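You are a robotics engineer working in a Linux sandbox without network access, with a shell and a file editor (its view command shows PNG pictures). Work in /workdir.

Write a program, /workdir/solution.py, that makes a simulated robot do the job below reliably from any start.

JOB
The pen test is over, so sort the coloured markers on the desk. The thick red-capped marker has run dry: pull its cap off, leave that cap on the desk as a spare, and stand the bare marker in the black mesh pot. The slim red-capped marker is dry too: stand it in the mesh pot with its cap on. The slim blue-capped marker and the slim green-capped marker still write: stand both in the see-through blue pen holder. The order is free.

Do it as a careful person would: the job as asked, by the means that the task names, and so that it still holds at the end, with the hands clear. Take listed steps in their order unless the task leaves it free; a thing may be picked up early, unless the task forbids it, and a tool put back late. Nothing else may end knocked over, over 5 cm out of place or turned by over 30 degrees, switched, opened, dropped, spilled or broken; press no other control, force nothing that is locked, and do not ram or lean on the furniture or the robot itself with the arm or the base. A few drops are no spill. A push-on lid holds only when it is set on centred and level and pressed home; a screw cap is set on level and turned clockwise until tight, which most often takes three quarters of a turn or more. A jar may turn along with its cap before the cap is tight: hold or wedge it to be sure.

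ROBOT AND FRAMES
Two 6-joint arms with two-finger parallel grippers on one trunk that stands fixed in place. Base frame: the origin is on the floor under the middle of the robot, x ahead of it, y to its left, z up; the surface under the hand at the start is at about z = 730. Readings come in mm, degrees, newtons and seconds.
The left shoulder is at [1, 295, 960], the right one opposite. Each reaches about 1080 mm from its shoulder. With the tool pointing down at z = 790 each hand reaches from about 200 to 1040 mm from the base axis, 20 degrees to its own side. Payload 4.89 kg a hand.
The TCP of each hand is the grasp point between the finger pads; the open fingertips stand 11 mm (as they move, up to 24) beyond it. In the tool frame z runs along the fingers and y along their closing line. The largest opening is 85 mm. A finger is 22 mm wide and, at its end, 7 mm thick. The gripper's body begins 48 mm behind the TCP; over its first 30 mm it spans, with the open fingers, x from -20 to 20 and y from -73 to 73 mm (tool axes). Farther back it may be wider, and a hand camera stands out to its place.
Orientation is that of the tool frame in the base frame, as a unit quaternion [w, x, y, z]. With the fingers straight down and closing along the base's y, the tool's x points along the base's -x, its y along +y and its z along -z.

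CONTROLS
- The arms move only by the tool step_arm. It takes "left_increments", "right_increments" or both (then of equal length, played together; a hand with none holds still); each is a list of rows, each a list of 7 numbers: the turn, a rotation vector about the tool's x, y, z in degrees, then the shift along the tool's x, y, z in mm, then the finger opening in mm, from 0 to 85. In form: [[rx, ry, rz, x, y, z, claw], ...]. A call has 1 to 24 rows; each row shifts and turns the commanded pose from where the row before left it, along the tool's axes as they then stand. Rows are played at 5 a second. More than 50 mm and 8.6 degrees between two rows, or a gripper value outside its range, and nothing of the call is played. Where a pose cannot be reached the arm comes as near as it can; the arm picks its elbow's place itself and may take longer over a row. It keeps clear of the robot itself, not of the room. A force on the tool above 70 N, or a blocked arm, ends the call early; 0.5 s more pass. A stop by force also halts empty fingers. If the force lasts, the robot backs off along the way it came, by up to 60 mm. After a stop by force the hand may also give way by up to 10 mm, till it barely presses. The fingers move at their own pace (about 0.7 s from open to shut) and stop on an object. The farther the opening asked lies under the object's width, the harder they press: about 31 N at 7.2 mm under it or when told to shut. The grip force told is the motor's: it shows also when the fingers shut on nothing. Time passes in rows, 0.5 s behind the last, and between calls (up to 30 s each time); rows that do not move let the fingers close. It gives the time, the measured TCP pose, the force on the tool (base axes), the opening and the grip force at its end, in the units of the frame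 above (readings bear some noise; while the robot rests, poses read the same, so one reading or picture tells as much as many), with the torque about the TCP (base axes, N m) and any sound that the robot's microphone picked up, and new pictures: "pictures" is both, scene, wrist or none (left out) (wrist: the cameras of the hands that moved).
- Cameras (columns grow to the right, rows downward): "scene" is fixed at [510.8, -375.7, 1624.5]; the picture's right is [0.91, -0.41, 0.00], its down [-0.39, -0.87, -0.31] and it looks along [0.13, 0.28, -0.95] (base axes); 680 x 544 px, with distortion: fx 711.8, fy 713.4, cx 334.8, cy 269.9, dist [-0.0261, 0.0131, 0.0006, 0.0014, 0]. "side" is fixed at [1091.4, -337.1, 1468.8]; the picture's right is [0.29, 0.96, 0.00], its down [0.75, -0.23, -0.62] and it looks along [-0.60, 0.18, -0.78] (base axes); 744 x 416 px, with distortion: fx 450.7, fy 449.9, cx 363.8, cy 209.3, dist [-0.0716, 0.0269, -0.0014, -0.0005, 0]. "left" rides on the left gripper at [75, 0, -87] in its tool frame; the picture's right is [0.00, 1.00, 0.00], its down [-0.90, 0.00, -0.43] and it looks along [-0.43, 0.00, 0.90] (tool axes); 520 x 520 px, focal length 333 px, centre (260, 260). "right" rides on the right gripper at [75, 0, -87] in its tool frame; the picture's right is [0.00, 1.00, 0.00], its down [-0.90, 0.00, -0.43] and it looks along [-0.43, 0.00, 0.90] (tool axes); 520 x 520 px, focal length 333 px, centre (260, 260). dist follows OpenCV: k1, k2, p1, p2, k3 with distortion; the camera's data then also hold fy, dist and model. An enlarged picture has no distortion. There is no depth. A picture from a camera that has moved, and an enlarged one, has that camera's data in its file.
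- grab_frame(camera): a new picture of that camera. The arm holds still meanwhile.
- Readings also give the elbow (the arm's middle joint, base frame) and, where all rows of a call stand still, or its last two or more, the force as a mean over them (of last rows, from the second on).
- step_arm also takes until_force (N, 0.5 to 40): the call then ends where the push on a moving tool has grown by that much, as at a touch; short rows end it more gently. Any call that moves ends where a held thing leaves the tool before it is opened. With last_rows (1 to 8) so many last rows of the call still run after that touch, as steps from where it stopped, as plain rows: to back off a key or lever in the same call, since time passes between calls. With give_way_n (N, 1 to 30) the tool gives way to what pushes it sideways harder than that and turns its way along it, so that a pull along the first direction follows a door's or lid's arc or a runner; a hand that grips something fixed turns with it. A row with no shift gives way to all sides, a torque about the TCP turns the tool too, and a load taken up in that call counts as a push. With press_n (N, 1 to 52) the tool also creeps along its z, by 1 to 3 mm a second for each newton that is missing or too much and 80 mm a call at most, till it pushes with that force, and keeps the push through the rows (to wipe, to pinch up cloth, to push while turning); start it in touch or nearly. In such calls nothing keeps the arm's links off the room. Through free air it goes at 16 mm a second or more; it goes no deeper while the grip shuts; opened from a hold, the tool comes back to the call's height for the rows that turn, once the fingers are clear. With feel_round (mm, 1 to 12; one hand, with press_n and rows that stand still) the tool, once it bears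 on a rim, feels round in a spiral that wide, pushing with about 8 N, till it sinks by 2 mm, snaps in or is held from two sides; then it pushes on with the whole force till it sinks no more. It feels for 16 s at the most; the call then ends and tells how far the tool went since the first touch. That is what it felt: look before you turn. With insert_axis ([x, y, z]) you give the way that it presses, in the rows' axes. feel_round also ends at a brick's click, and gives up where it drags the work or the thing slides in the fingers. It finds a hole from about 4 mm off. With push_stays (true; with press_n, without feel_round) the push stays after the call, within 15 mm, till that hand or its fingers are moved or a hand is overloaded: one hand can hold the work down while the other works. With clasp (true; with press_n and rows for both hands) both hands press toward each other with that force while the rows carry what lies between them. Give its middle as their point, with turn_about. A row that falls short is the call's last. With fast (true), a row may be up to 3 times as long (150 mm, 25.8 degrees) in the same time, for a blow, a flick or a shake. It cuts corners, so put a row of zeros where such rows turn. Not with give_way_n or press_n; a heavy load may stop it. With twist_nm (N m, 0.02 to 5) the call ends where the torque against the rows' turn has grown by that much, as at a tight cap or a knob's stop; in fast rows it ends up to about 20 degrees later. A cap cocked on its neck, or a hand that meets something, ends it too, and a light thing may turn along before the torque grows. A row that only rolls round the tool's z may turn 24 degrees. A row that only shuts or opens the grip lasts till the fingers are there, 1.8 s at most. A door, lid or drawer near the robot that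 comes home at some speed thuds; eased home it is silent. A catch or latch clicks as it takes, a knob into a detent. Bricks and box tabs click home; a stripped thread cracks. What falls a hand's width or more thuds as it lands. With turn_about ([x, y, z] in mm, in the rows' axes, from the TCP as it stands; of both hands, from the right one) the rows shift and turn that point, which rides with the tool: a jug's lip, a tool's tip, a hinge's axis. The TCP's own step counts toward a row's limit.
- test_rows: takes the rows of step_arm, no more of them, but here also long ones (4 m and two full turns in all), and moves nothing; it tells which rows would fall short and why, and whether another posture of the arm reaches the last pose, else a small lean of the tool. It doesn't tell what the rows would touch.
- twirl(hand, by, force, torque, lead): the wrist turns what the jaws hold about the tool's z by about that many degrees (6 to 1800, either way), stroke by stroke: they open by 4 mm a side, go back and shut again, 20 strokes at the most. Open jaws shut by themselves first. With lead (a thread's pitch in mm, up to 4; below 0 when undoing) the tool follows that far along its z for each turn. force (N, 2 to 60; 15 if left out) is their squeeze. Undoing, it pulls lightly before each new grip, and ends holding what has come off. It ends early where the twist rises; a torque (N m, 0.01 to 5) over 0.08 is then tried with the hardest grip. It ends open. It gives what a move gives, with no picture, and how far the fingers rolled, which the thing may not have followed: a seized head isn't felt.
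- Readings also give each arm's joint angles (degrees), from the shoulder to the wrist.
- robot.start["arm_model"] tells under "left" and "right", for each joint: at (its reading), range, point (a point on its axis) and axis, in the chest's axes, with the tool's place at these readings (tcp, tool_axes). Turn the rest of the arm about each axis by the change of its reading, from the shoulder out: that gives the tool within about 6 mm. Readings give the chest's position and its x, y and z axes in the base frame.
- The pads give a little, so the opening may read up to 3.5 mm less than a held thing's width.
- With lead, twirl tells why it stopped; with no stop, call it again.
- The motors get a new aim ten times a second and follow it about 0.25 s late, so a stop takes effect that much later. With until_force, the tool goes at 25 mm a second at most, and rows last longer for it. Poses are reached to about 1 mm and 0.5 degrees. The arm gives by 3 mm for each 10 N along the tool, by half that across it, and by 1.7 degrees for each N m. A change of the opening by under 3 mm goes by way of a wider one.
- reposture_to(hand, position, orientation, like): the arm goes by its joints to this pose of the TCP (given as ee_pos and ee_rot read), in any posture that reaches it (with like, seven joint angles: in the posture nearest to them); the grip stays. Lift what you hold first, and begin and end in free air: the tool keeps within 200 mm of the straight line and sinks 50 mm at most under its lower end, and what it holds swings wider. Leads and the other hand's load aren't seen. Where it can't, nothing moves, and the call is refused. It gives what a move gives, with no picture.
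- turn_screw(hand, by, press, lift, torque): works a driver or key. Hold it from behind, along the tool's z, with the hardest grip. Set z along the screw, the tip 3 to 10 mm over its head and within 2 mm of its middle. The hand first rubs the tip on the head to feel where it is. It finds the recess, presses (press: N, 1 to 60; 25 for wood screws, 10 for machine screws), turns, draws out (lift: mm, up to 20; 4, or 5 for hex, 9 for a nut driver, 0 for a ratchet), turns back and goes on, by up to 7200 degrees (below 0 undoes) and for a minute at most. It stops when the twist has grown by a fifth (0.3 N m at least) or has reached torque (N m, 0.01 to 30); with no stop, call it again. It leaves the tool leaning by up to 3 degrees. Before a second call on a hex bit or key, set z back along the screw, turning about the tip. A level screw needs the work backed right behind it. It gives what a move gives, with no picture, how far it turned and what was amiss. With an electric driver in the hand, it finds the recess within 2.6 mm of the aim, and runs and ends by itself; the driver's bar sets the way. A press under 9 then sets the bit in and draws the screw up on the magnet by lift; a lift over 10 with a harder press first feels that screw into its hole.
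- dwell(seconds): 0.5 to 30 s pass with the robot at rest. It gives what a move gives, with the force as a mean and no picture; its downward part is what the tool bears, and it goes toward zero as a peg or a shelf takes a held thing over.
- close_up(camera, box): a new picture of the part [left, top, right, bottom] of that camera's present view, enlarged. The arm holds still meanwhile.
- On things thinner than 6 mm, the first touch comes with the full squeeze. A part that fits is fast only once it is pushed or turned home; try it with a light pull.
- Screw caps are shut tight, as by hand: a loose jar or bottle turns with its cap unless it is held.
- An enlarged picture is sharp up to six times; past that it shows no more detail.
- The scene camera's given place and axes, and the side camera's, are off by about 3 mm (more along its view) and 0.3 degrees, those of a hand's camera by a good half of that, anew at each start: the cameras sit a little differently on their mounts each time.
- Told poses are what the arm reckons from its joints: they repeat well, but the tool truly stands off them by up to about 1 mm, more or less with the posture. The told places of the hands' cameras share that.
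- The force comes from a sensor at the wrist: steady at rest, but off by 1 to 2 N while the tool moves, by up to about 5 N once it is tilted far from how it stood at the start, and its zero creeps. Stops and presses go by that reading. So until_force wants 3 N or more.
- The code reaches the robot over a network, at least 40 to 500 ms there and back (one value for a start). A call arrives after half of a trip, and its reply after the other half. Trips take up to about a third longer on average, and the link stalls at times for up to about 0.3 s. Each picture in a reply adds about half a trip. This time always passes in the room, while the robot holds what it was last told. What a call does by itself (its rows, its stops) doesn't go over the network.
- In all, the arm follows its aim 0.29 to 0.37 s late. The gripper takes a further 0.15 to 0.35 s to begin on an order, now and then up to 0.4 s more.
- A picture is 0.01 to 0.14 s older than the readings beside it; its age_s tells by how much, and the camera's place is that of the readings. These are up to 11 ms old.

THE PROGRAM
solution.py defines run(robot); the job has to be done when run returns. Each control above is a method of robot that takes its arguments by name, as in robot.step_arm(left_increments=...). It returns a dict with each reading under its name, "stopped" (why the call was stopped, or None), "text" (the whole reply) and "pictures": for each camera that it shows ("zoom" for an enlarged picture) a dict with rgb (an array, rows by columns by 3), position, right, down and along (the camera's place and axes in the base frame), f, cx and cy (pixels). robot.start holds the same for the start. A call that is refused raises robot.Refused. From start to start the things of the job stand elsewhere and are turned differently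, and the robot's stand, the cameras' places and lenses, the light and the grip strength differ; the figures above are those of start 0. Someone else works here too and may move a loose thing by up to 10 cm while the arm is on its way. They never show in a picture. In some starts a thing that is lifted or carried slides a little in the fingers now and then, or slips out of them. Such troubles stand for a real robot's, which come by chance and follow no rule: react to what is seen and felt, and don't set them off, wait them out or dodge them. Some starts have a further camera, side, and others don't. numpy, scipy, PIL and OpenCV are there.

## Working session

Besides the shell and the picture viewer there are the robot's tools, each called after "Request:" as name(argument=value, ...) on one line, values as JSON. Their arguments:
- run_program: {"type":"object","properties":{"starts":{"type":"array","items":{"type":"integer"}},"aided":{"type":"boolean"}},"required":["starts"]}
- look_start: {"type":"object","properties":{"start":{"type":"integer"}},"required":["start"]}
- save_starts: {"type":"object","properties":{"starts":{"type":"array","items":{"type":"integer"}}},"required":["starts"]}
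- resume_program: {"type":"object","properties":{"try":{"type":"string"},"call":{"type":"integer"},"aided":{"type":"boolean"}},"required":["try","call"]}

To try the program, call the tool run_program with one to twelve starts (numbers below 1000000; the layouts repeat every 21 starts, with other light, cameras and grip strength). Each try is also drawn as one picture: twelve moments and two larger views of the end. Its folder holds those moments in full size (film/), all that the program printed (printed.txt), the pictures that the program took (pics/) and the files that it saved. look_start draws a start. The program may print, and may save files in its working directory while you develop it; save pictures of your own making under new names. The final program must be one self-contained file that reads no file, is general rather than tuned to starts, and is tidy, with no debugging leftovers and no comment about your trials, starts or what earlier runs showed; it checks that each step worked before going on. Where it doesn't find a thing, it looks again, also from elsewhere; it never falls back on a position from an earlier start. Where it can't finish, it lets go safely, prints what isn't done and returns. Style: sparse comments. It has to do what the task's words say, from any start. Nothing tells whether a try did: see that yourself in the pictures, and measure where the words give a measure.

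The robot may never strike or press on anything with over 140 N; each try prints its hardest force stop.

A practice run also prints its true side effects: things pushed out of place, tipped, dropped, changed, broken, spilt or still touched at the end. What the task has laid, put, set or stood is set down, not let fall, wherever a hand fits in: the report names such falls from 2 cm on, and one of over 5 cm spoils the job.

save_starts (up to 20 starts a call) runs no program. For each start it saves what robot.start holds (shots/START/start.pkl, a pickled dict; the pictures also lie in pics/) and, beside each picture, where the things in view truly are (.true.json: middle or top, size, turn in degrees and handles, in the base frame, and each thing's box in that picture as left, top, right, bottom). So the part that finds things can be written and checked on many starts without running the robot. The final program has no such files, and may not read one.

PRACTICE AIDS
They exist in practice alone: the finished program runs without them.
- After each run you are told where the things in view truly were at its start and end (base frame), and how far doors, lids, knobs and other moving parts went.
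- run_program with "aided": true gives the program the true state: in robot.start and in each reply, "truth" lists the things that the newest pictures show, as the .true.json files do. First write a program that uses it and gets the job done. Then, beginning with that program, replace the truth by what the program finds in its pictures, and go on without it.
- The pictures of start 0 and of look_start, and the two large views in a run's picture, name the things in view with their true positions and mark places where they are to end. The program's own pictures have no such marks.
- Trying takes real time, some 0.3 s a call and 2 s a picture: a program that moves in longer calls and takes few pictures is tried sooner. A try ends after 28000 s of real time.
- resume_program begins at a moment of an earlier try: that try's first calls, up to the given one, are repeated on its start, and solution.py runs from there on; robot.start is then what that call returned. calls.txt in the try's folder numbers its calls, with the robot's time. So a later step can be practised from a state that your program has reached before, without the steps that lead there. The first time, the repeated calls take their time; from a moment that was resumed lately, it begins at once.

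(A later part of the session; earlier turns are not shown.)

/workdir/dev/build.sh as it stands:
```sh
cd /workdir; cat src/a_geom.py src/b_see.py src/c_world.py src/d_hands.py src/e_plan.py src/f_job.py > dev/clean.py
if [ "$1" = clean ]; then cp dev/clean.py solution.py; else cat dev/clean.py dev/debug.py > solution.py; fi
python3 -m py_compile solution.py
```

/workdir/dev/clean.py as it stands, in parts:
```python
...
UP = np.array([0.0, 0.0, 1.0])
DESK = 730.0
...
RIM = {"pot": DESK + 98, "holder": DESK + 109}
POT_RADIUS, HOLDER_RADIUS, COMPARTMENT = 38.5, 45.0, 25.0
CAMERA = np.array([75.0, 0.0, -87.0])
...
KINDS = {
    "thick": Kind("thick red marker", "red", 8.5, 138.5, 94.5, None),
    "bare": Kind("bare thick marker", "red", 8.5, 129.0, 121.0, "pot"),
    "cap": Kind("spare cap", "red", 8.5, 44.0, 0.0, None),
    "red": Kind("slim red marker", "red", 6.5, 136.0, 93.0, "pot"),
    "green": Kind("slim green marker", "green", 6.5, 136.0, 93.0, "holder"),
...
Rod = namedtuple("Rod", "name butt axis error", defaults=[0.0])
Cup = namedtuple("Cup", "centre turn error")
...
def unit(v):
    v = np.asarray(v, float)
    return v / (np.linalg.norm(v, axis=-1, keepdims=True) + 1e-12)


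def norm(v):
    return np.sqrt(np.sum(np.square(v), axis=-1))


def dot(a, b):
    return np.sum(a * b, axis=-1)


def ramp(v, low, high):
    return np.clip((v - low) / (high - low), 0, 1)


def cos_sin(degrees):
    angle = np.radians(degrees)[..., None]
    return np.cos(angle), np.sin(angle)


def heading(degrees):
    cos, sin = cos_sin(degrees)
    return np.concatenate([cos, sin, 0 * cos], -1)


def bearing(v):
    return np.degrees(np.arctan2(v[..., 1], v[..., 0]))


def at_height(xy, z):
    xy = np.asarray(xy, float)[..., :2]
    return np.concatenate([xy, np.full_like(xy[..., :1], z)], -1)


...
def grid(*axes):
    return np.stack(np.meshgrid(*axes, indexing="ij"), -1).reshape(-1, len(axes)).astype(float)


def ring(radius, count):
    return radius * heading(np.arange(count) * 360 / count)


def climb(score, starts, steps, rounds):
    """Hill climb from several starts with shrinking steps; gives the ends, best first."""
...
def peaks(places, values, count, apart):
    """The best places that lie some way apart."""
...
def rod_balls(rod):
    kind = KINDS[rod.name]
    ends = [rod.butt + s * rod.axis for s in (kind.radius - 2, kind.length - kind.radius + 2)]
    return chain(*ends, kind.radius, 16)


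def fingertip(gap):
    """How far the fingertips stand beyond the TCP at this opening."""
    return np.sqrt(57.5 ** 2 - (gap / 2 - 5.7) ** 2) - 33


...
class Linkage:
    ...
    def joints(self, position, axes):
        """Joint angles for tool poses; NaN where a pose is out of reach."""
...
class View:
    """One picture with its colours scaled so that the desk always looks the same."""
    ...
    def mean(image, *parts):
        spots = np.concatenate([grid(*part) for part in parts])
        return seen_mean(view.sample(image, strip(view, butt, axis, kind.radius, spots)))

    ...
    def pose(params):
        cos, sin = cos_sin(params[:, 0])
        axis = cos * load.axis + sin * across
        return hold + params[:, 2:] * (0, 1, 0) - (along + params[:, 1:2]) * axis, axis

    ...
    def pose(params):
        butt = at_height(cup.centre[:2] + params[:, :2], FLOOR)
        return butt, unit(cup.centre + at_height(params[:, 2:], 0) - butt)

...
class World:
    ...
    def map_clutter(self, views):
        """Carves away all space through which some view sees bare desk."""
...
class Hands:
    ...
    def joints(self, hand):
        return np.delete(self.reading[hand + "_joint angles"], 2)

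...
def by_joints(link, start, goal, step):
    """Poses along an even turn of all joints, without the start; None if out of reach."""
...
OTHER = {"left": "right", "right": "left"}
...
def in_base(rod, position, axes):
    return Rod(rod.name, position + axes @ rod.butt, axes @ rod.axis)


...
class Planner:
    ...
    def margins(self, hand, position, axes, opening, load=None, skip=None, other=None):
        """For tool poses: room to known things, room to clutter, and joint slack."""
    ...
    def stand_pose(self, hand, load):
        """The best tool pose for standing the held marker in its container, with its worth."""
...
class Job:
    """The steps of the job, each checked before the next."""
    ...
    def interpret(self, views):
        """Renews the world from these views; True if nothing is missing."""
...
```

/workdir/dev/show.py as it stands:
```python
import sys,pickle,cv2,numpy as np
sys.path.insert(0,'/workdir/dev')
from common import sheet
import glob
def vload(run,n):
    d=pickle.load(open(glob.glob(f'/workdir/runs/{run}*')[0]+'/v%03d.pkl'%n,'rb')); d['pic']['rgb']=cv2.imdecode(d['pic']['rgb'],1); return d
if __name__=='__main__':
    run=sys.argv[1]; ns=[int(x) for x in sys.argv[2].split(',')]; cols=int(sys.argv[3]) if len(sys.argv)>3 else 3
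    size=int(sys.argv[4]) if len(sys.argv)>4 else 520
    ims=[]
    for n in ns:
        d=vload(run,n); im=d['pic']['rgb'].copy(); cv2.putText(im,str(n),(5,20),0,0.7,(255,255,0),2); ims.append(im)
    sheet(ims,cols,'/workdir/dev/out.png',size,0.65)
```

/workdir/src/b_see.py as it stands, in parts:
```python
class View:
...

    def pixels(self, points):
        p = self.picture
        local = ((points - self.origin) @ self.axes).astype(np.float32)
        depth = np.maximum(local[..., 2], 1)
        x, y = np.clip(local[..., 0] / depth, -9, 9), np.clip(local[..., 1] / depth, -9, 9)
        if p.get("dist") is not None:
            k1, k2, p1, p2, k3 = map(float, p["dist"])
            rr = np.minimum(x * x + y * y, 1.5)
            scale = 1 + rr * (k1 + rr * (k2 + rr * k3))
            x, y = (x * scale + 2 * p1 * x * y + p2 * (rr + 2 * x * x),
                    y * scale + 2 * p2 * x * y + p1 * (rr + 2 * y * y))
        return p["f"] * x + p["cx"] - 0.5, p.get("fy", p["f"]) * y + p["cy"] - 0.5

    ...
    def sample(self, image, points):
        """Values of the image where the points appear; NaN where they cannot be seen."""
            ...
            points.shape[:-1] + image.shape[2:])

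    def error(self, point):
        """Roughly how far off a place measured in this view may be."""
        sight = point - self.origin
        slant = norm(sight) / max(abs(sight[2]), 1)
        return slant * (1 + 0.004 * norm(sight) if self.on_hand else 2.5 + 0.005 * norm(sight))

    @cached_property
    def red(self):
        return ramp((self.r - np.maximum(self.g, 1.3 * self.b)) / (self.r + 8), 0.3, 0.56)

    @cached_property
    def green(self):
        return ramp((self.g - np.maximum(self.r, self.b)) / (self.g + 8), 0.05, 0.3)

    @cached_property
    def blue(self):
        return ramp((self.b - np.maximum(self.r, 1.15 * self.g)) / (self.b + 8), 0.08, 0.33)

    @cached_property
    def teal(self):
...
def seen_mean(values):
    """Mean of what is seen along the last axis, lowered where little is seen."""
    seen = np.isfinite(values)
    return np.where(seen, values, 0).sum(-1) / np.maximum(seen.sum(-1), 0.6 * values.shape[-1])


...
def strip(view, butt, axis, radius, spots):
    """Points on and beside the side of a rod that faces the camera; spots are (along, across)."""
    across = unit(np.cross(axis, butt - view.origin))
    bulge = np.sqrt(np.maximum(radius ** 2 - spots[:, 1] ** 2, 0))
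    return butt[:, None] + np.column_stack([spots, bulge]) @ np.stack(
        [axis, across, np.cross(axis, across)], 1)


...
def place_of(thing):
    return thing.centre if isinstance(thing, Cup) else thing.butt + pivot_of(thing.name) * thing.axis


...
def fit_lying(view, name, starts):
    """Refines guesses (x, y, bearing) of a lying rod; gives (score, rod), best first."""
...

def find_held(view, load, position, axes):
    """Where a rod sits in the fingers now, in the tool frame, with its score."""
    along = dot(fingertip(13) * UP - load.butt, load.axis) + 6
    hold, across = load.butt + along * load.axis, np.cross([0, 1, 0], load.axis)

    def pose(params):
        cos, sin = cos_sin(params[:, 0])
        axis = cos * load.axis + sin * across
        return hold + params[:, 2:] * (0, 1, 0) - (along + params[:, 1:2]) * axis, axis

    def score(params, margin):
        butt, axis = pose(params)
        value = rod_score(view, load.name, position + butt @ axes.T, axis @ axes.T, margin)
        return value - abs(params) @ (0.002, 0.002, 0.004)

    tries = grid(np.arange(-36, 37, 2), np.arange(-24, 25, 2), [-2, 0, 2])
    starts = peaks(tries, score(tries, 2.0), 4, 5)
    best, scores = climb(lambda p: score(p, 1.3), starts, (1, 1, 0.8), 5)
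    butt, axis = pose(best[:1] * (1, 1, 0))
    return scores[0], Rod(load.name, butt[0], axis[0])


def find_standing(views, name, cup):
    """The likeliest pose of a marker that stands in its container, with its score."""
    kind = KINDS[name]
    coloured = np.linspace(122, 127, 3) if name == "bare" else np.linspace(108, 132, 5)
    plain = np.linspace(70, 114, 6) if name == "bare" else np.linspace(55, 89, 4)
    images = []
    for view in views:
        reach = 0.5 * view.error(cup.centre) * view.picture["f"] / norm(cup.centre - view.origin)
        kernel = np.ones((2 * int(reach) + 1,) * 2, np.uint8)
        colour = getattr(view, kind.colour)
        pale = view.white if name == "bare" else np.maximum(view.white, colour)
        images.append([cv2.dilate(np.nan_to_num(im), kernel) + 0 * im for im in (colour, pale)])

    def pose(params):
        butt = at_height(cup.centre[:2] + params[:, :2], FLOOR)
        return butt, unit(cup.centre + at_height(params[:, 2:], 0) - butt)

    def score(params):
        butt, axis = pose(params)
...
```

View /workdir/dev/out.png

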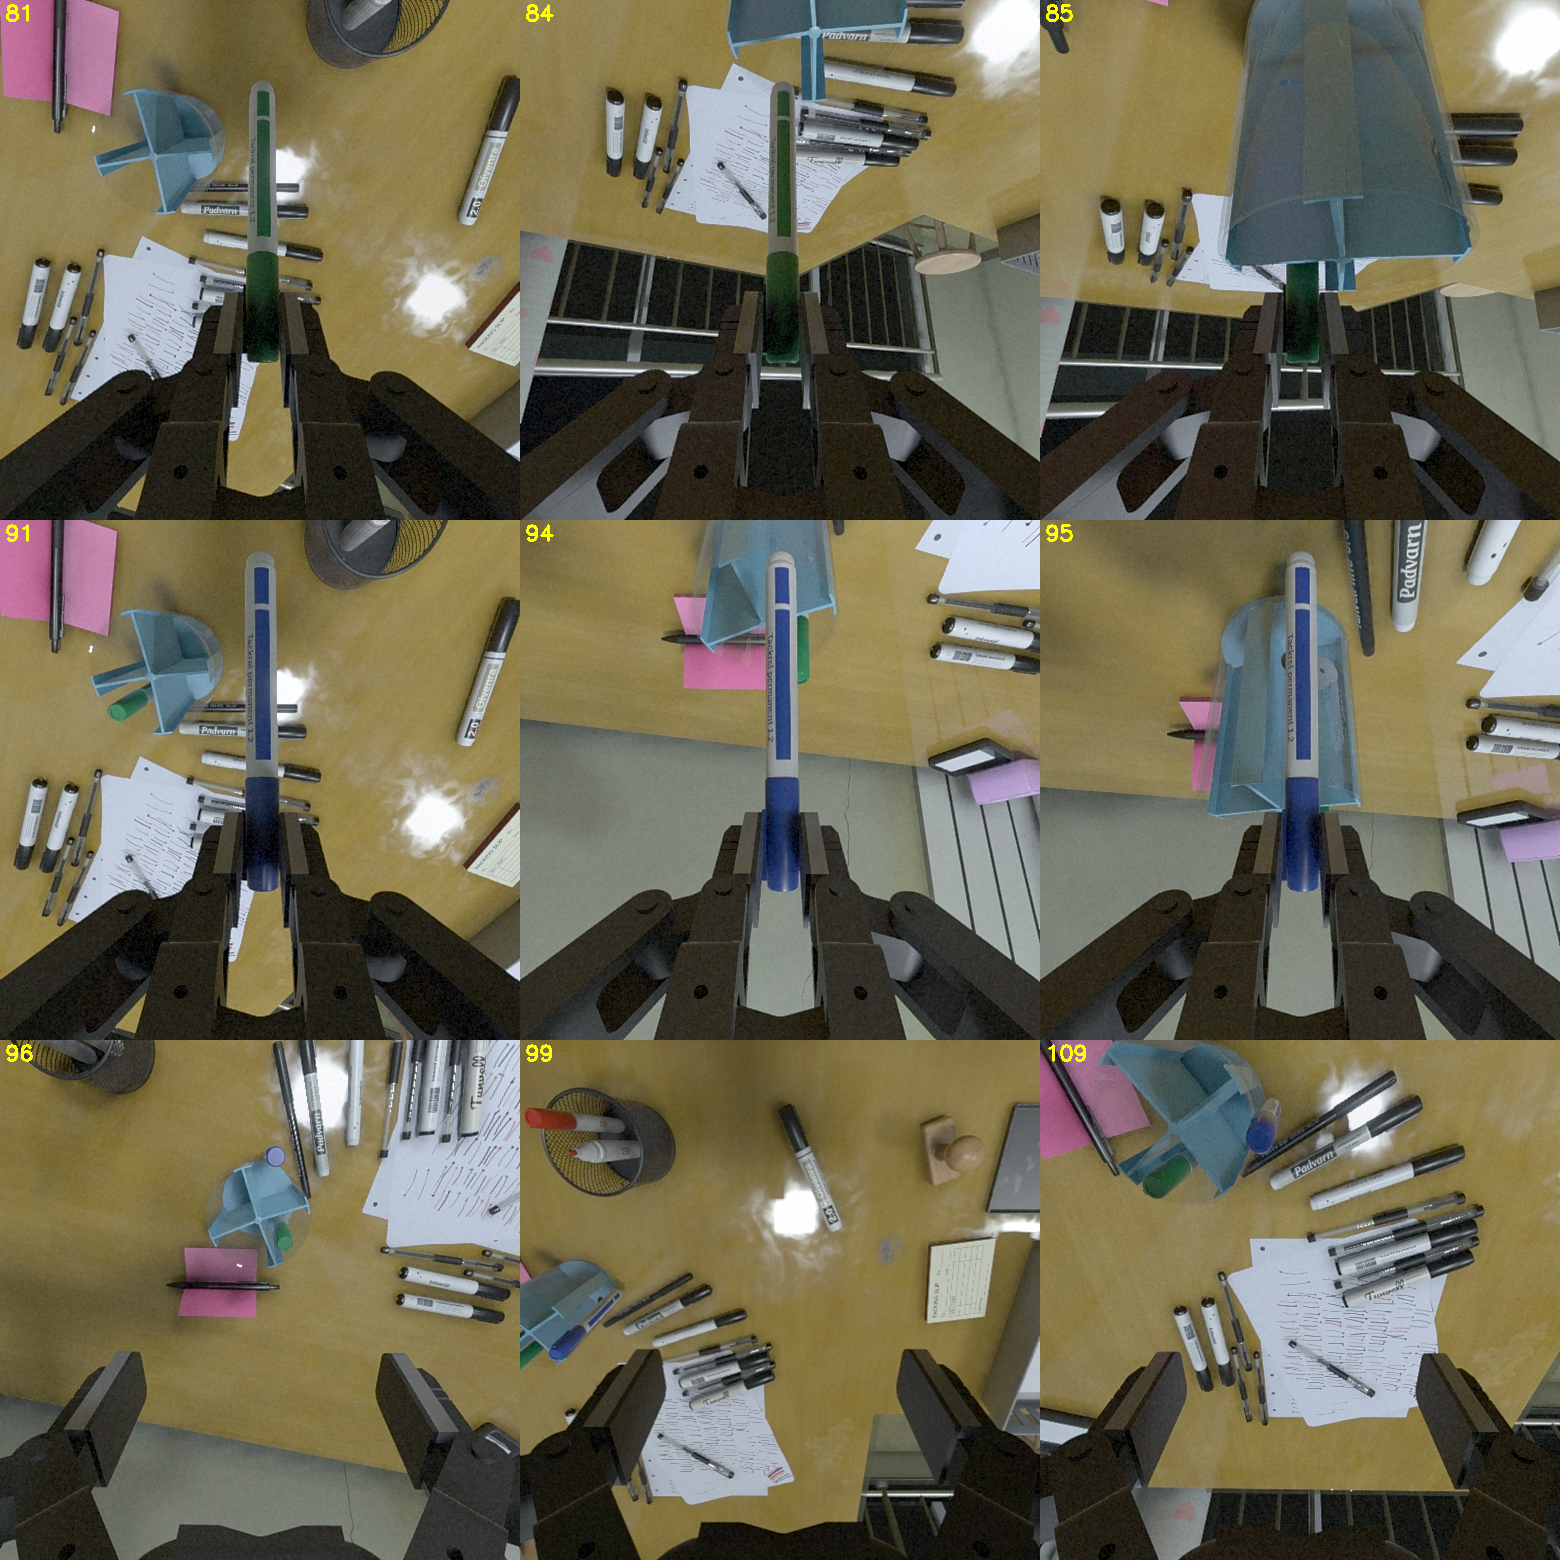

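```bash
cd /workdir && cat > dev/r1.py <<'EOF'
import sys; sys.path.insert(0,'/workdir/dev')
from clean import *
from show import vload
import common
np.set_printoptions(precision=1,suppress=True,linewidth=200)
class R: pass
r=R(); r.start=common.load(0)
job=Job(r)
def V(n):
    d=vload('005',n); return View(d['pic'],d['on_hand'],d['balls'],d['gain'])
job.uncapped=True
vs=[V(n) for n in range(40,46)]
job.interpret(vs); job.world.map_clutter(vs); del job.world.lying['green']
d=vload('005',48)
def setpose(h,p,a):
    rd=job.hands.reading=dict(job.hands.reading); rd[h+'_ee_pos']=p; x,y,z,w=Rotation.from_matrix(a).as_quat(); rd[h+'_ee_rot']=[w,x,y,z]
    rd[h+'_joint angles']=np.insert(job.hands.links[h].joints(p,a),2,0)
for h in OTHER: setpose(h,*d['poses'][h])
load=job.hands.load['right']=Rod(*d['load']['right'])
val,(p,a)=job.planner.stand_pose('right',load)
print(val,p,a)
above=p+123*UP
link=job.hands.links['right']
print(link.joints(*job.hands.pose('right')),link.joints(above,a),link.joints(p,a))
for lv in (0,350,450):
    A,B=((q+max(DESK+lv-q[2],0)*UP,ax) for q,ax in (job.hands.pose('right'),(above,a)))
    path=by_joints(link,A,B,25)
    if path is None: print(lv,None); continue
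    P,AX=map(np.array,zip(*path))
    print(lv,*job.planner.margins('right',P,AX,15,load),sep='\n')
print([ (t['name'],t.get('centre')) for t in d['truth']])
print(d['truth'][0])
EOF
python3 dev/r1.py
```

```text
-2.4641522909222826 [ 856.4 -192.9  869.9] [[-0.5 -0.3  0.8]
 [-0.1  1.   0.2]
 [-0.9 -0.  -0.5]]
[ 13.   54.4  30.8  85.2  89.7 -16.7] [  3.7  38.5  94.1 192.1  80.2  -5.7] [  3.7  51.   94.4 204.9  80.2  -5.7]
0
[67.  48.3 33.8 23.5 15.2  8.8  4.2  1.4  0.5  1.4  4.3  9.  15.6 24. ]
[98.3 98.3 86.5 68.5 55.3 46.9 42.9 42.2 44.  49.6 54.1 61.3 69.8 79.8]
[17.2 21.6 26.  30.5 35.  39.5 44.  48.5 53.  56.9 58.  57.6 56.9 56.2]
350 None
450 None
[('red ink slim permanent marker', [665.0, -117.0, 797.0]), ('reject pot', None), ('green ink slim permanent marker', [804.0, -122.0, 948.0]), ('pen holder', None), ('blue ink slim permanent marker', [676.0, -380.0, 737.0]), ('red ink permanent marker', [687.0, -103.0, 798.0]), ('desk top', None), ('slim permanent marker cap', [843.0, -101.0, 973.0]), ('slim permanent marker cap', [666.0, -117.0, 849.0]), ('pen holder', [849.0, -185.0, 784.0]), ('fineliner cap', [844.0, -82.0, 736.0]), ('black ink slim permanent marker', [883.0, -102.0, 737.0]), ('slim permanent marker cap', [859.0, -57.0, 737.0]), ('fineliner', [871.0, -128.0, 735.0]), ('black ink slim whiteboard marker', [910.0, -63.0, 737.0]), ('mesh pen pot', [683.0, -102.0, 779.0])]
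{'name': 'red ink slim permanent marker', 'centre': [665.0, -117.0, 797.0], 'size': [13.0, 13.0, 127.0], 'yaw': -53.0, 'tilt': 0, 'foot_top_z': [734.0, 861.0]}
```

```bash
cd /workdir && python3 dev/show.py 005 15,18,19,27,30,31,37,59,20
```

```text
(no output)
```

View /workdir/dev/out.png

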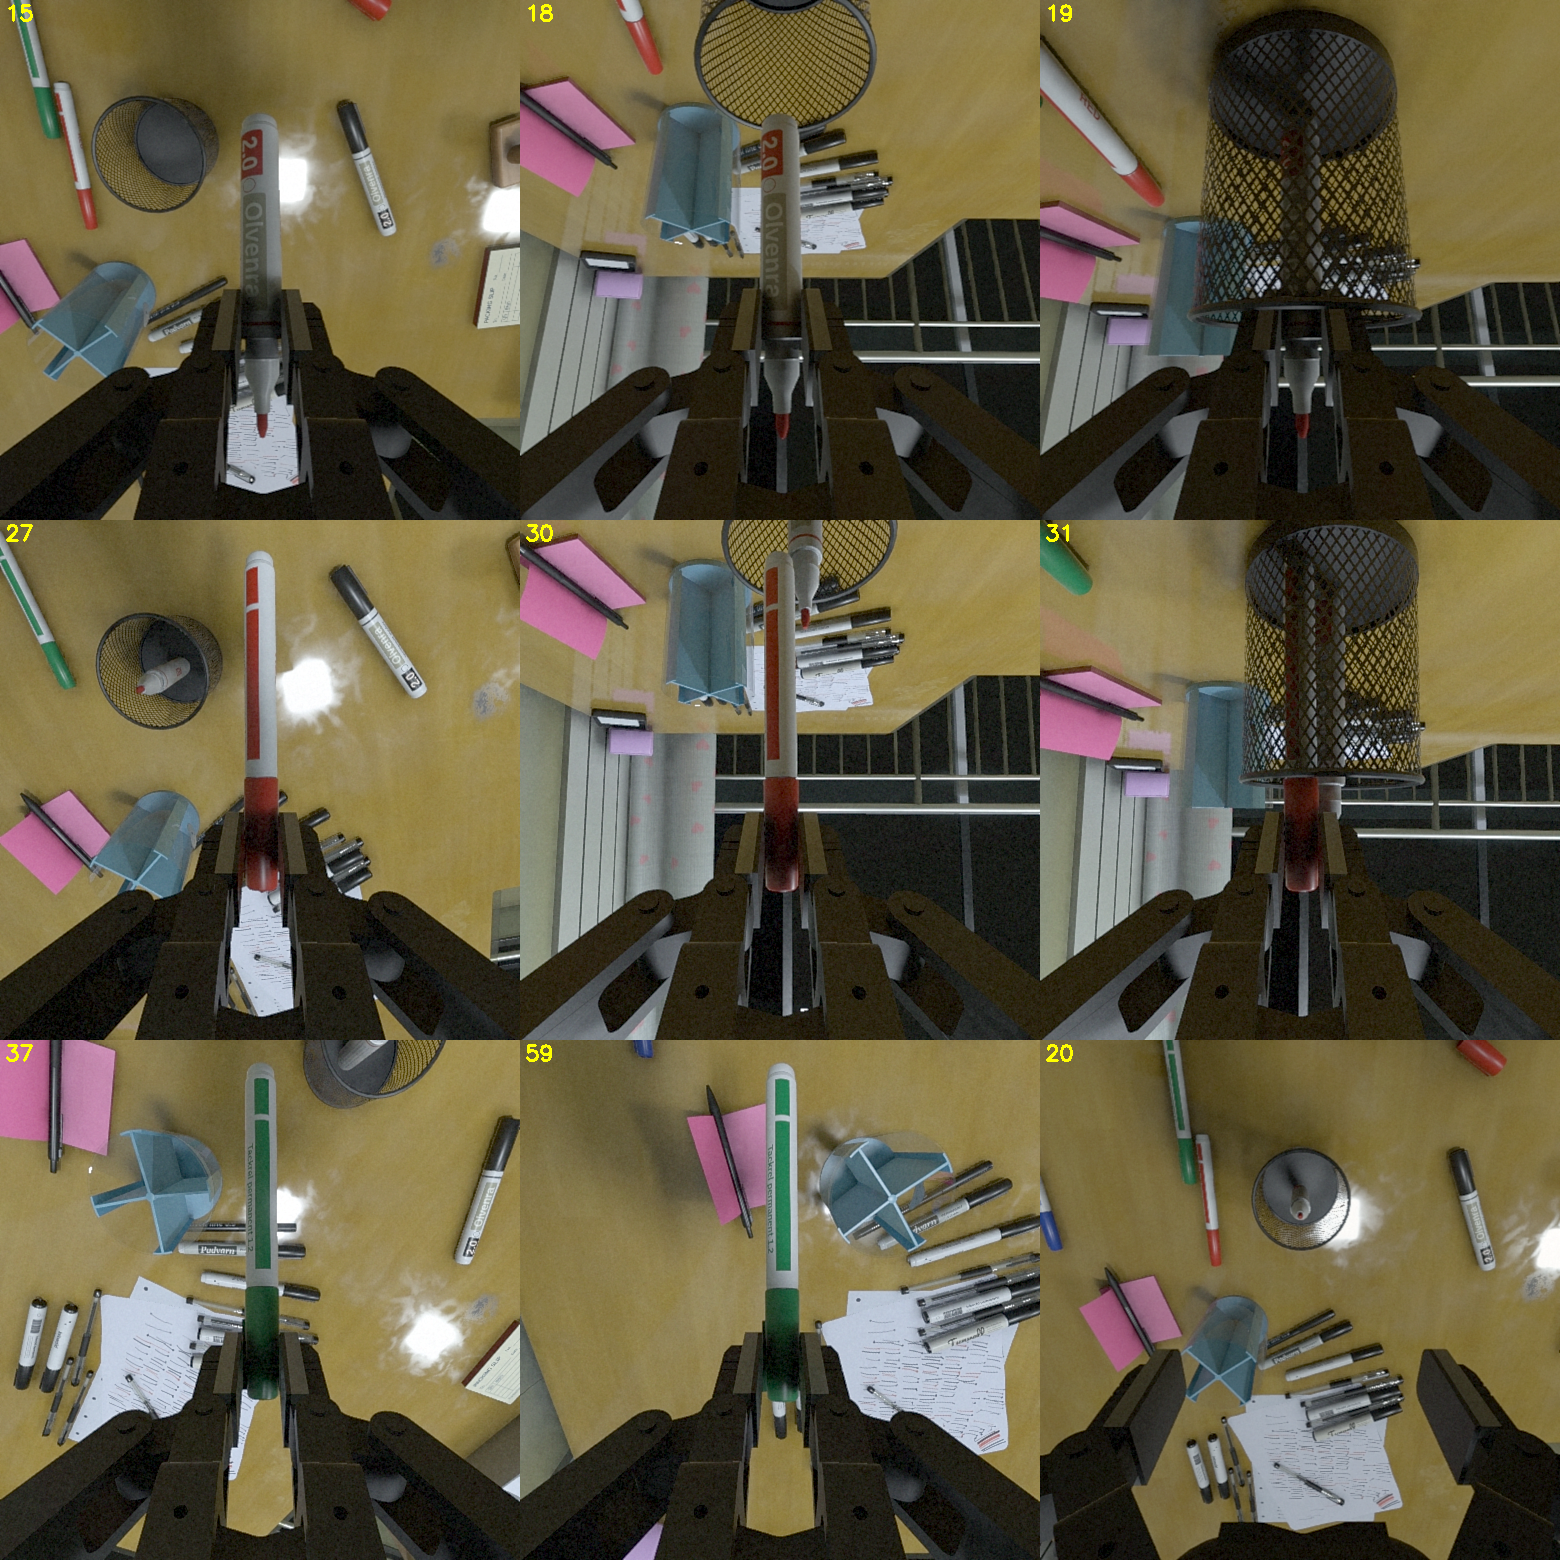

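```bash
cd /workdir && python3 - <<'EOF'
import re
s=open('src/b_see.py').read()
a=s.index('def find_held'); b=s.index('def find_standing')
s=s[:a]+'''def find_held(view, load, position, axes):
    """Where a rod sits in the fingers now, in the tool frame, with its score."""
    view = View(view.picture, True, np.zeros((0, 4)), view.gain)
    kind, tone = KINDS[load.name], np.log(view.rgb + 10)
    radius, colour = kind.radius, getattr(view, kind.colour)
    along = dot(fingertip(13) * UP - load.butt, load.axis) + 6
    hold, across = load.butt + along * load.axis, np.cross([0, 1, 0], load.axis)
    shaft, end = grid(np.linspace(5, 56, 14), [-1, 1]), grid([0], np.linspace(-0.6, 0.6, 5) * radius)
    if load.name == "bare":
        inside, outside = grid([122.5, 127], [-1, 1]), grid([118.5, 131], [-1, 1])
    else:
        inside, outside = grid([95, 99, 131], [-4.5, 0, 4.5]), grid([91, 89.5, 140], [-4.5, 0, 4.5])

    def pose(params):
        cos, sin = cos_sin(params[:, 0])
        axis = cos * load.axis + sin * across
        return hold + params[:, 2:] * (0, 1, 0) - (along + params[:, 1:2]) * axis, axis

    def score(params, margin):
        butt, axis = pose(params)

        def at(image, spots):
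            return view.sample(image, strip(view, position + butt @ axes.T, axis @ axes.T, radius, spots))

        def edge(spots, step):
            change = abs(at(tone, spots + margin * step) - at(tone, spots - margin * step))
            return seen_mean(ramp(change.sum(-1), 0.15, 1.0))

        sides, beyond = (edge(spots * (1, radius), spots * (0, 1))
                         for spots in (shaft, grid([-4, -7, -10, -13], [-1, 1])))
        top = seen_mean(at(colour, inside)) - seen_mean(at(colour, outside))
        value = 0.35 * sides + 0.2 * edge(end, np.array([1.5, 0])) - 0.15 * beyond + 0.45 * top
        return value - abs(params) @ (0.003, 0.003, 0.01)

    tries = grid(np.arange(-36, 37, 1.0), np.arange(-24, 25, 2), [-2, -1, 0, 1, 2])
    starts = peaks(tries, score(tries, 1.2), 5, 3)
    best, scores = climb(lambda p: score(p, 0.7), starts, (0.6, 1, 0.5), 5)
    butt, axis = pose(best[:1] * (1, 1, 0))
    return scores[0], Rod(load.name, butt[0], axis[0])


'''+s[b:]
open('src/b_see.py','w').write(s)
EOF
sh dev/build.sh
cat > dev/h1.py <<'EOF'
import sys,time,glob,pickle; sys.path.insert(0,'/workdir/dev')
from clean import *
from show import vload
np.set_printoptions(precision=1,suppress=True,linewidth=200)
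def true_held(d,name):
    T=d['truth'] or []
    full={'bare':'red ink permanent marker','thick':'red ink permanent marker'}.get(name,name+' ink slim permanent marker')
    b=[t for t in T if t['name']==full]
    return np.array(b[0]['centre']) if b else None
for run in sys.argv[1:]:
  for f in sorted(glob.glob(f'/workdir/runs/{run}*/v*.pkl')):
    n=int(f[-7:-4]); d=vload(run,n)
    for h,l in d['load'].items():
        if not l or not d['on_hand'] or l[0] in('thick','cap'): continue
        p,a=d['poses'][h]
        if norm(p+a@CAMERA-d['pic']['position'])>5: continue
        v=View(d['pic'],True,d['balls'],d['gain']); load=Rod(*l)
        t=time.time(); sc,r=find_held(v,load,p,a); t=time.time()-t
        c=true_held(d,l[0]); half=64.5 if l[0]=='bare' else 63.5
        print(run,n,l[0],d['where'][-5:-3],'%.2f'%sc,'est',r.butt,'%.1f'%np.degrees(np.arcsin(r.axis[2])),'prior',load.butt,'%.1f'%np.degrees(np.arcsin(load.axis[2])),'mid est',r.butt+half*r.axis,'true',None if c is None else (c-p)@a,'%.1fs'%t)
EOF
python3 dev/h1.py 005
```

```text
005 15 bare ['g', 'aim'] 0.63 est [65.6  0.  78. ] -40.2 prior [66.   0.  73.8] -38.0 mid est [16.4  0.  36.4] true [14.2 -0.6 33.5] 0.1s
005 18 bare ['run', 'work'] 0.85 est [69.7  0.  73.9] -36.6 prior [64.6  0.  80.2] -41.7 mid est [17.9  0.  35.5] true [14.1  0.1 34.5] 0.1s
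005 19 bare ['run', 'work'] 0.80 est [67.6  0.  76. ] -38.4 prior [64.6  0.  80.2] -41.7 mid est [17.   0.  35.9] true [13.7 -0.3 34.2] 0.1s
005 27 red ['g', 'aim'] 0.91 est [96.7 -0.  83.6] -31.7 prior [97.1 -0.  79.6] -30.0 mid est [42.7 -0.  50.2] true [44.   0.  48.2] 0.1s
005 30 red ['run', 'work'] 0.73 est [103.3  -0.   68.6] -23.8 prior [96.7 -0.  80.9] -30.6 mid est [45.2 -0.  42.9] true [43.1 -0.5 48.7] 0.1s
005 31 red ['run', 'work'] 0.75 est [102.3  -0.   69.4] -24.4 prior [96.7 -0.  80.9] -30.6 mid est [44.4 -0.  43.2] true [43.9 -0.6 48.8] 0.1s
005 37 green ['g', 'aim'] 0.91 est [101.1  -0.   86.1] -31.7 prior [100.6  -0.   81.6] -30.0 mid est [47.1 -0.  52.8] true [47.4  0.5 50.6] 0.1s
005 48 green ['g', 'aim'] 0.91 est [99.7  0.  83.1] -30.8 prior [100.6   0.   81.6] -30.0 mid est [45.1  0.  50.6] true [46.1  0.7 50. ] 0.1s
005 59 green ['g', 'aim'] 0.94 est [99.6 -0.  82. ] -30.3 prior [100.6  -0.   81.6] -30.0 mid est [44.8 -0.  49.9] true [47.   0.6 50.3] 0.1s
005 70 green ['g', 'aim'] 0.90 est [99.9 -0.  82.8] -30.6 prior [100.6  -0.   81.6] -30.0 mid est [45.3 -0.  50.4] true [46.1  0.4 50.4] 0.1s
005 81 green ['g', 'aim'] 0.90 est [ 79.3   0.  106.5] -45.1 prior [ 80.6   0.  107.3] -45.0 mid est [34.5  0.  61.5] true [35.8  0.4 62.5] 0.1s
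005 84 green ['run', 'work'] 0.86 est [ 79.3   0.  106.4] -45.1 prior [ 77.8   0.  109.2] -46.6 mid est [34.5  0.  61.4] true [35.2  0.8 63.1] 0.1s
005 85 green ['run', 'work'] 0.43 est [ 65.    0.  115.7] -53.3 prior [ 77.8   0.  109.2] -46.6 mid est [27.   0.  64.8] true [35.6  1.  62.9] 0.1s
005 91 blue ['g', 'aim'] 0.85 est [97.2  0.  81.5] -30.8 prior [97.1  0.  79.6] -30.0 mid est [42.6  0.  49. ] true [44.   0.6 48.7] 0.1s
005 94 blue ['run', 'work'] 0.88 est [96.9  0.  83.9] -31.8 prior [ 77.9   0.  105.5] -45.7 mid est [43.   0.  50.4] true [44.6 -0.3 48.7] 0.1s
005 95 blue ['run', 'work'] 0.88 est [96.6  0.  82.8] -31.4 prior [ 77.9   0.  105.5] -45.7 mid est [42.4  0.  49.7] true [44.3  0.6 48.4] 0.1s
```

```bash
cd /workdir && python3 - <<'EOF'
s=open('src/b_see.py').read()
a=s.index('def find_held'); b=s.index('def find_standing')
s=s[:a]+'''def print_on(view, name, butt, axis):
    """The pattern of the label along a rod, as a unit vector."""
    radius, along = KINDS[name].radius, np.arange(1.5, 76 if name == "bare" else 99, 0.75)
    spots = grid(along, np.linspace(-0.7, 0.7, 5) * radius)
    tone = view.sample(view.tone, strip(view, butt, axis, radius, spots)).reshape(len(butt), len(along), -1)
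    return unit(np.tanh(2 * np.nan_to_num(tone[:, 3:] - tone[:, :-3])).reshape(len(butt), -1))


def find_held(view, load, pattern, position, axes):
    """Where a rod with this pattern sits in the fingers now, in the tool frame, with its score."""
    view = view.unmasked()
    kind = KINDS[load.name]
    radius, colour = kind.radius, getattr(view, kind.colour)
    along = dot(fingertip(13) * UP - load.butt, load.axis) + 6
    hold, across = load.butt + along * load.axis, np.cross([0, 1, 0], load.axis)
    shaft, end = grid(np.linspace(5, 56, 14), [-1, 1]), grid([0], np.linspace(-0.6, 0.6, 5) * radius)
    if load.name == "bare":
        inside, outside = grid([122.5, 127], [-1, 1]), grid([118.5, 131], [-1, 1])
    else:
        inside, outside = grid([95, 99, 131], [-4.5, 0, 4.5]), grid([91, 89.5, 140], [-4.5, 0, 4.5])

    def pose(params):
        cos, sin = cos_sin(params[:, 0])
        axis = cos * load.axis + sin * across
        return hold + params[:, 2:] * (0, 1, 0) - (along + params[:, 1:2]) * axis, axis

    def score(params, margin, weight):
        butt, axis = pose(params)
        butt, axis = position + butt @ axes.T, axis @ axes.T

        def at(image, spots):
            return view.sample(image, strip(view, butt, axis, radius, spots))

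        def edge(spots, step):
            change = abs(at(view.tone, spots + margin * step) - at(view.tone, spots - margin * step))
            return seen_mean(ramp(change.sum(-1), 0.15, 1.0))

        sides, beyond = (edge(spots * (1, radius), spots * (0, 1))
                         for spots in (shaft, grid([-4, -7, -10, -13], [-1, 1])))
        top = seen_mean(at(colour, inside)) - seen_mean(at(colour, outside))
        value = 0.35 * sides + 0.2 * edge(end, np.array([1.5, 0])) - 0.1 * beyond + 0.45 * top
        if weight:
            value += weight * (print_on(view, load.name, butt, axis) @ pattern - value)
        return value - abs(params) @ (0.002, 0.002, 0.005)

    tries = grid(np.arange(-36, 37, 1.0), np.arange(-24, 25, 1.5), [-2, -1, 0, 1, 2])
    tries = tries[np.argsort(-score(tries, 1.2, 0))[:1200]]
    starts = np.concatenate([peaks(tries, score(tries, 1.2, 0.5), 4, 3), np.zeros((1, 3))])
    best, scores = climb(lambda p: score(p, 0.7, 0.5), starts, (0.6, 0.8, 0.6), 5)
    butt, axis = pose(best[:1] * (1, 1, 0))
    return scores[0], Rod(load.name, butt[0], axis[0])


'''+s[b:]
s=s.replace('''    def pixels(self, points):''','''    def unmasked(self):
        return View(self.picture, self.on_hand, np.zeros((0, 4)), self.gain)

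    def pixels(self, points):''')
s=s.replace('''    @cached_property
    def red(self):''','''    @cached_property
    def tone(self):
        return np.log(self.rgb + 12)

    @cached_property
    def red(self):''')
open('src/b_see.py','w').write(s)
EOF
sh dev/build.sh
cat > dev/h2.py <<'EOF'
import sys,time,glob,pickle; sys.path.insert(0,'/workdir/dev')
from clean import *
from show import vload
np.set_printoptions(precision=1,suppress=True,linewidth=200)
for ref,others in ((14,(15,18,19)),(26,(27,30,31)),(36,(37,)),(80,(81,84,85)),(90,(91,94,95))):
    d=vload('005',ref); d1=vload('005',others[0]); h=[k for k in d1['load'] if d1['load'][k]][0]; load=Rod(*d1['load'][h])
    v=View(d['pic'],True,d['balls'],d['gain']); k=Rod(*d['lying'][load.name])
    sc,rod=fit_lying(v,load.name,np.r_[place_of(k)[:2],bearing(k.axis)]+grid([-5,0,5],[-5,0,5],[0]))[0]
    pat=print_on(v.unmasked(),load.name,rod.butt[None],rod.axis[None])[0]
    for n in others:
        d=vload('005',n); p,a=d['poses'][h]; v=View(d['pic'],True,d['balls'],d['gain'])
        t=time.time(); sc,r=find_held(v,load,pat,p,a); t=time.time()-t
        print(n,load.name,'%.2f'%sc,'est',r.butt,'%.1f'%np.degrees(np.arcsin(r.axis[2])),'prior',load.butt,'%.1f'%np.degrees(np.arcsin(load.axis[2])),'%.1fs'%t)
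EOF
python3 dev/h2.py
```

```text
15 bare 0.71 est [65.7  0.  74.2] -38.3 prior [66.   0.  73.8] -38.0 0.2s
18 bare 0.77 est [65.5  0.  74. ] -38.3 prior [66.   0.  73.8] -38.0 0.2s
19 bare 0.48 est [64.   0.  79.8] -41.7 prior [66.   0.  73.8] -38.0 0.2s
27 red 0.87 est [96.6 -0.  80.5] -30.5 prior [97.1 -0.  79.6] -30.0 0.2s
30 red 0.76 est [97.  -0.  80.7] -30.5 prior [97.1 -0.  79.6] -30.0 0.2s
31 red 0.43 est [97.2 -0.  79.1] -29.7 prior [97.1 -0.  79.6] -30.0 0.2s
37 green 0.86 est [100.7  -0.   83. ] -30.5 prior [100.6  -0.   81.6] -30.0 0.2s
81 green 0.77 est [ 80.6   0.  107.3] -45.0 prior [ 80.6   0.  107.3] -45.0 0.2s
84 green 0.73 est [ 80.    0.  108.5] -45.6 prior [ 80.6   0.  107.3] -45.0 0.2s
85 green 0.38 est [ 79.7   0.  101.5] -43.3 prior [ 80.6   0.  107.3] -45.0 0.2s
91 blue 0.84 est [97.4  0.  80.1] -30.1 prior [97.1  0.  79.6] -30.0 0.2s
94 blue 0.88 est [97.5  0.  80.8] -30.4 prior [97.1  0.  79.6] -30.0 0.2s
95 blue 0.89 est [97.3  0.  80.7] -30.4 prior [97.1  0.  79.6] -30.0 0.2s
```

```bash
cd /workdir && cat > dev/c1.py <<'EOF'
import sys,time,glob,pickle; sys.path.insert(0,'/workdir/dev')
from clean import *
from show import vload
np.set_printoptions(precision=2,suppress=True,linewidth=200)
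def sm(values,least):
    seen = np.isfinite(values)
    return np.where(seen, values, 0).sum(-1) / np.maximum(seen.sum(-1), least * values.shape[-1])
def pot(view,params):
    centre = at_height(params, RIM["pot"] - 1.5)[:, None]
    inner, rim, outer = (view.sample(view.r, centre + ring(POT_RADIUS + d, 36)) for d in (-4, 0, 4))
    edge = (0.75 * np.clip((outer - rim) / (outer + 10), -0.2, 0.5)
            + 0.25 * np.clip((inner - rim) / (inner + 10), -0.2, 0.5))
    return 2*sm(edge,0.25),np.isfinite(edge).mean(-1)
def hol(view,params,width=2.4):
    centre = at_height(params, RIM["holder"] - 0.5)[:, None]
    along = heading(params[:, 2:] + (0, 90, 180, 270))[:, :, None]
    across = width * np.cross(UP, along)
    edges = centre[:, None] + np.arange(6, 40, 5.0)[:, None] * along
    pale = view.b + view.g - view.r
    left, top, right = (view.sample(pale, edges + side * across) for side in (-1, 0, 1))
    ridge = (top - 0.75 * np.maximum(left, right) - 0.25 * np.minimum(left, right)) / (top + 40)
    ridge = np.clip(4 * ridge, -0.3, 1).reshape(len(params), -1)
    return sm(ridge,0.25),np.isfinite(ridge).mean(-1)
for n,home in ((18,'pot'),(30,'pot'),(19,'pot'),(84,'holder'),(85,'holder'),(94,'holder')):
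    d=vload('005',n); h=[k for k in d['load'] if d['load'][k]][0]; load=Rod(*d['load'][h])
    if n==94: load=Rod('blue',np.array([97.1,0,79.6]),np.array([-.866,0,-.5]))
    balls=np.concatenate([d['balls'],rod_balls(in_base(load,*d['poses'][h]))+(0,0,0,2)])
    v=View(d['pic'],True,balls,d['gain']); cup=Cup(*d['cups'][home])
    off=grid(np.arange(-80,81,1.),np.arange(-80,81,1.),[0])
    s,vis=(pot if home=='pot' else hol)(v,np.r_[cup.centre[:2],cup.turn]+off)
    dist=norm(off); k=s.argmax()
    print(n,home,'best',off[k],'%.2f'%s[k],'vis %.2f'%vis[k],'by dist',[ '%.2f'%s[(dist>=a)&(dist<b)].max() for a,b in((0,3),(3,6),(6,10),(10,15),(15,25),(25,50),(50,80))])
EOF
python3 dev/c1.py
```

```text
18 pot best [-2.  1.  0.] 0.93 vis 0.67 by dist ['0.93', '0.76', '0.21', '0.20', '0.29', '0.42', '0.45']
30 pot best [-2.  1.  0.] 0.86 vis 0.53 by dist ['0.86', '0.83', '0.38', '0.38', '0.29', '0.49', '0.36']
19 pot best [-63.  76.   0.] 0.58 vis 0.25 by dist ['0.21', '0.26', '0.27', '0.36', '0.40', '0.45', '0.54']
84 holder best [-15. -11.   0.] 1.00 vis 0.25 by dist ['1.00', '0.59', '0.54', '0.53', '1.00', '0.76', '0.44']
85 holder best [2. 1. 0.] 0.73 vis 0.86 by dist ['0.73', '0.69', '0.47', '0.44', '0.41', '0.49', '0.38']
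94 holder best [8. 3. 0.] 0.78 vis 0.39 by dist ['0.61', '0.77', '0.78', '0.71', '0.57', '0.23', '0.37']
```

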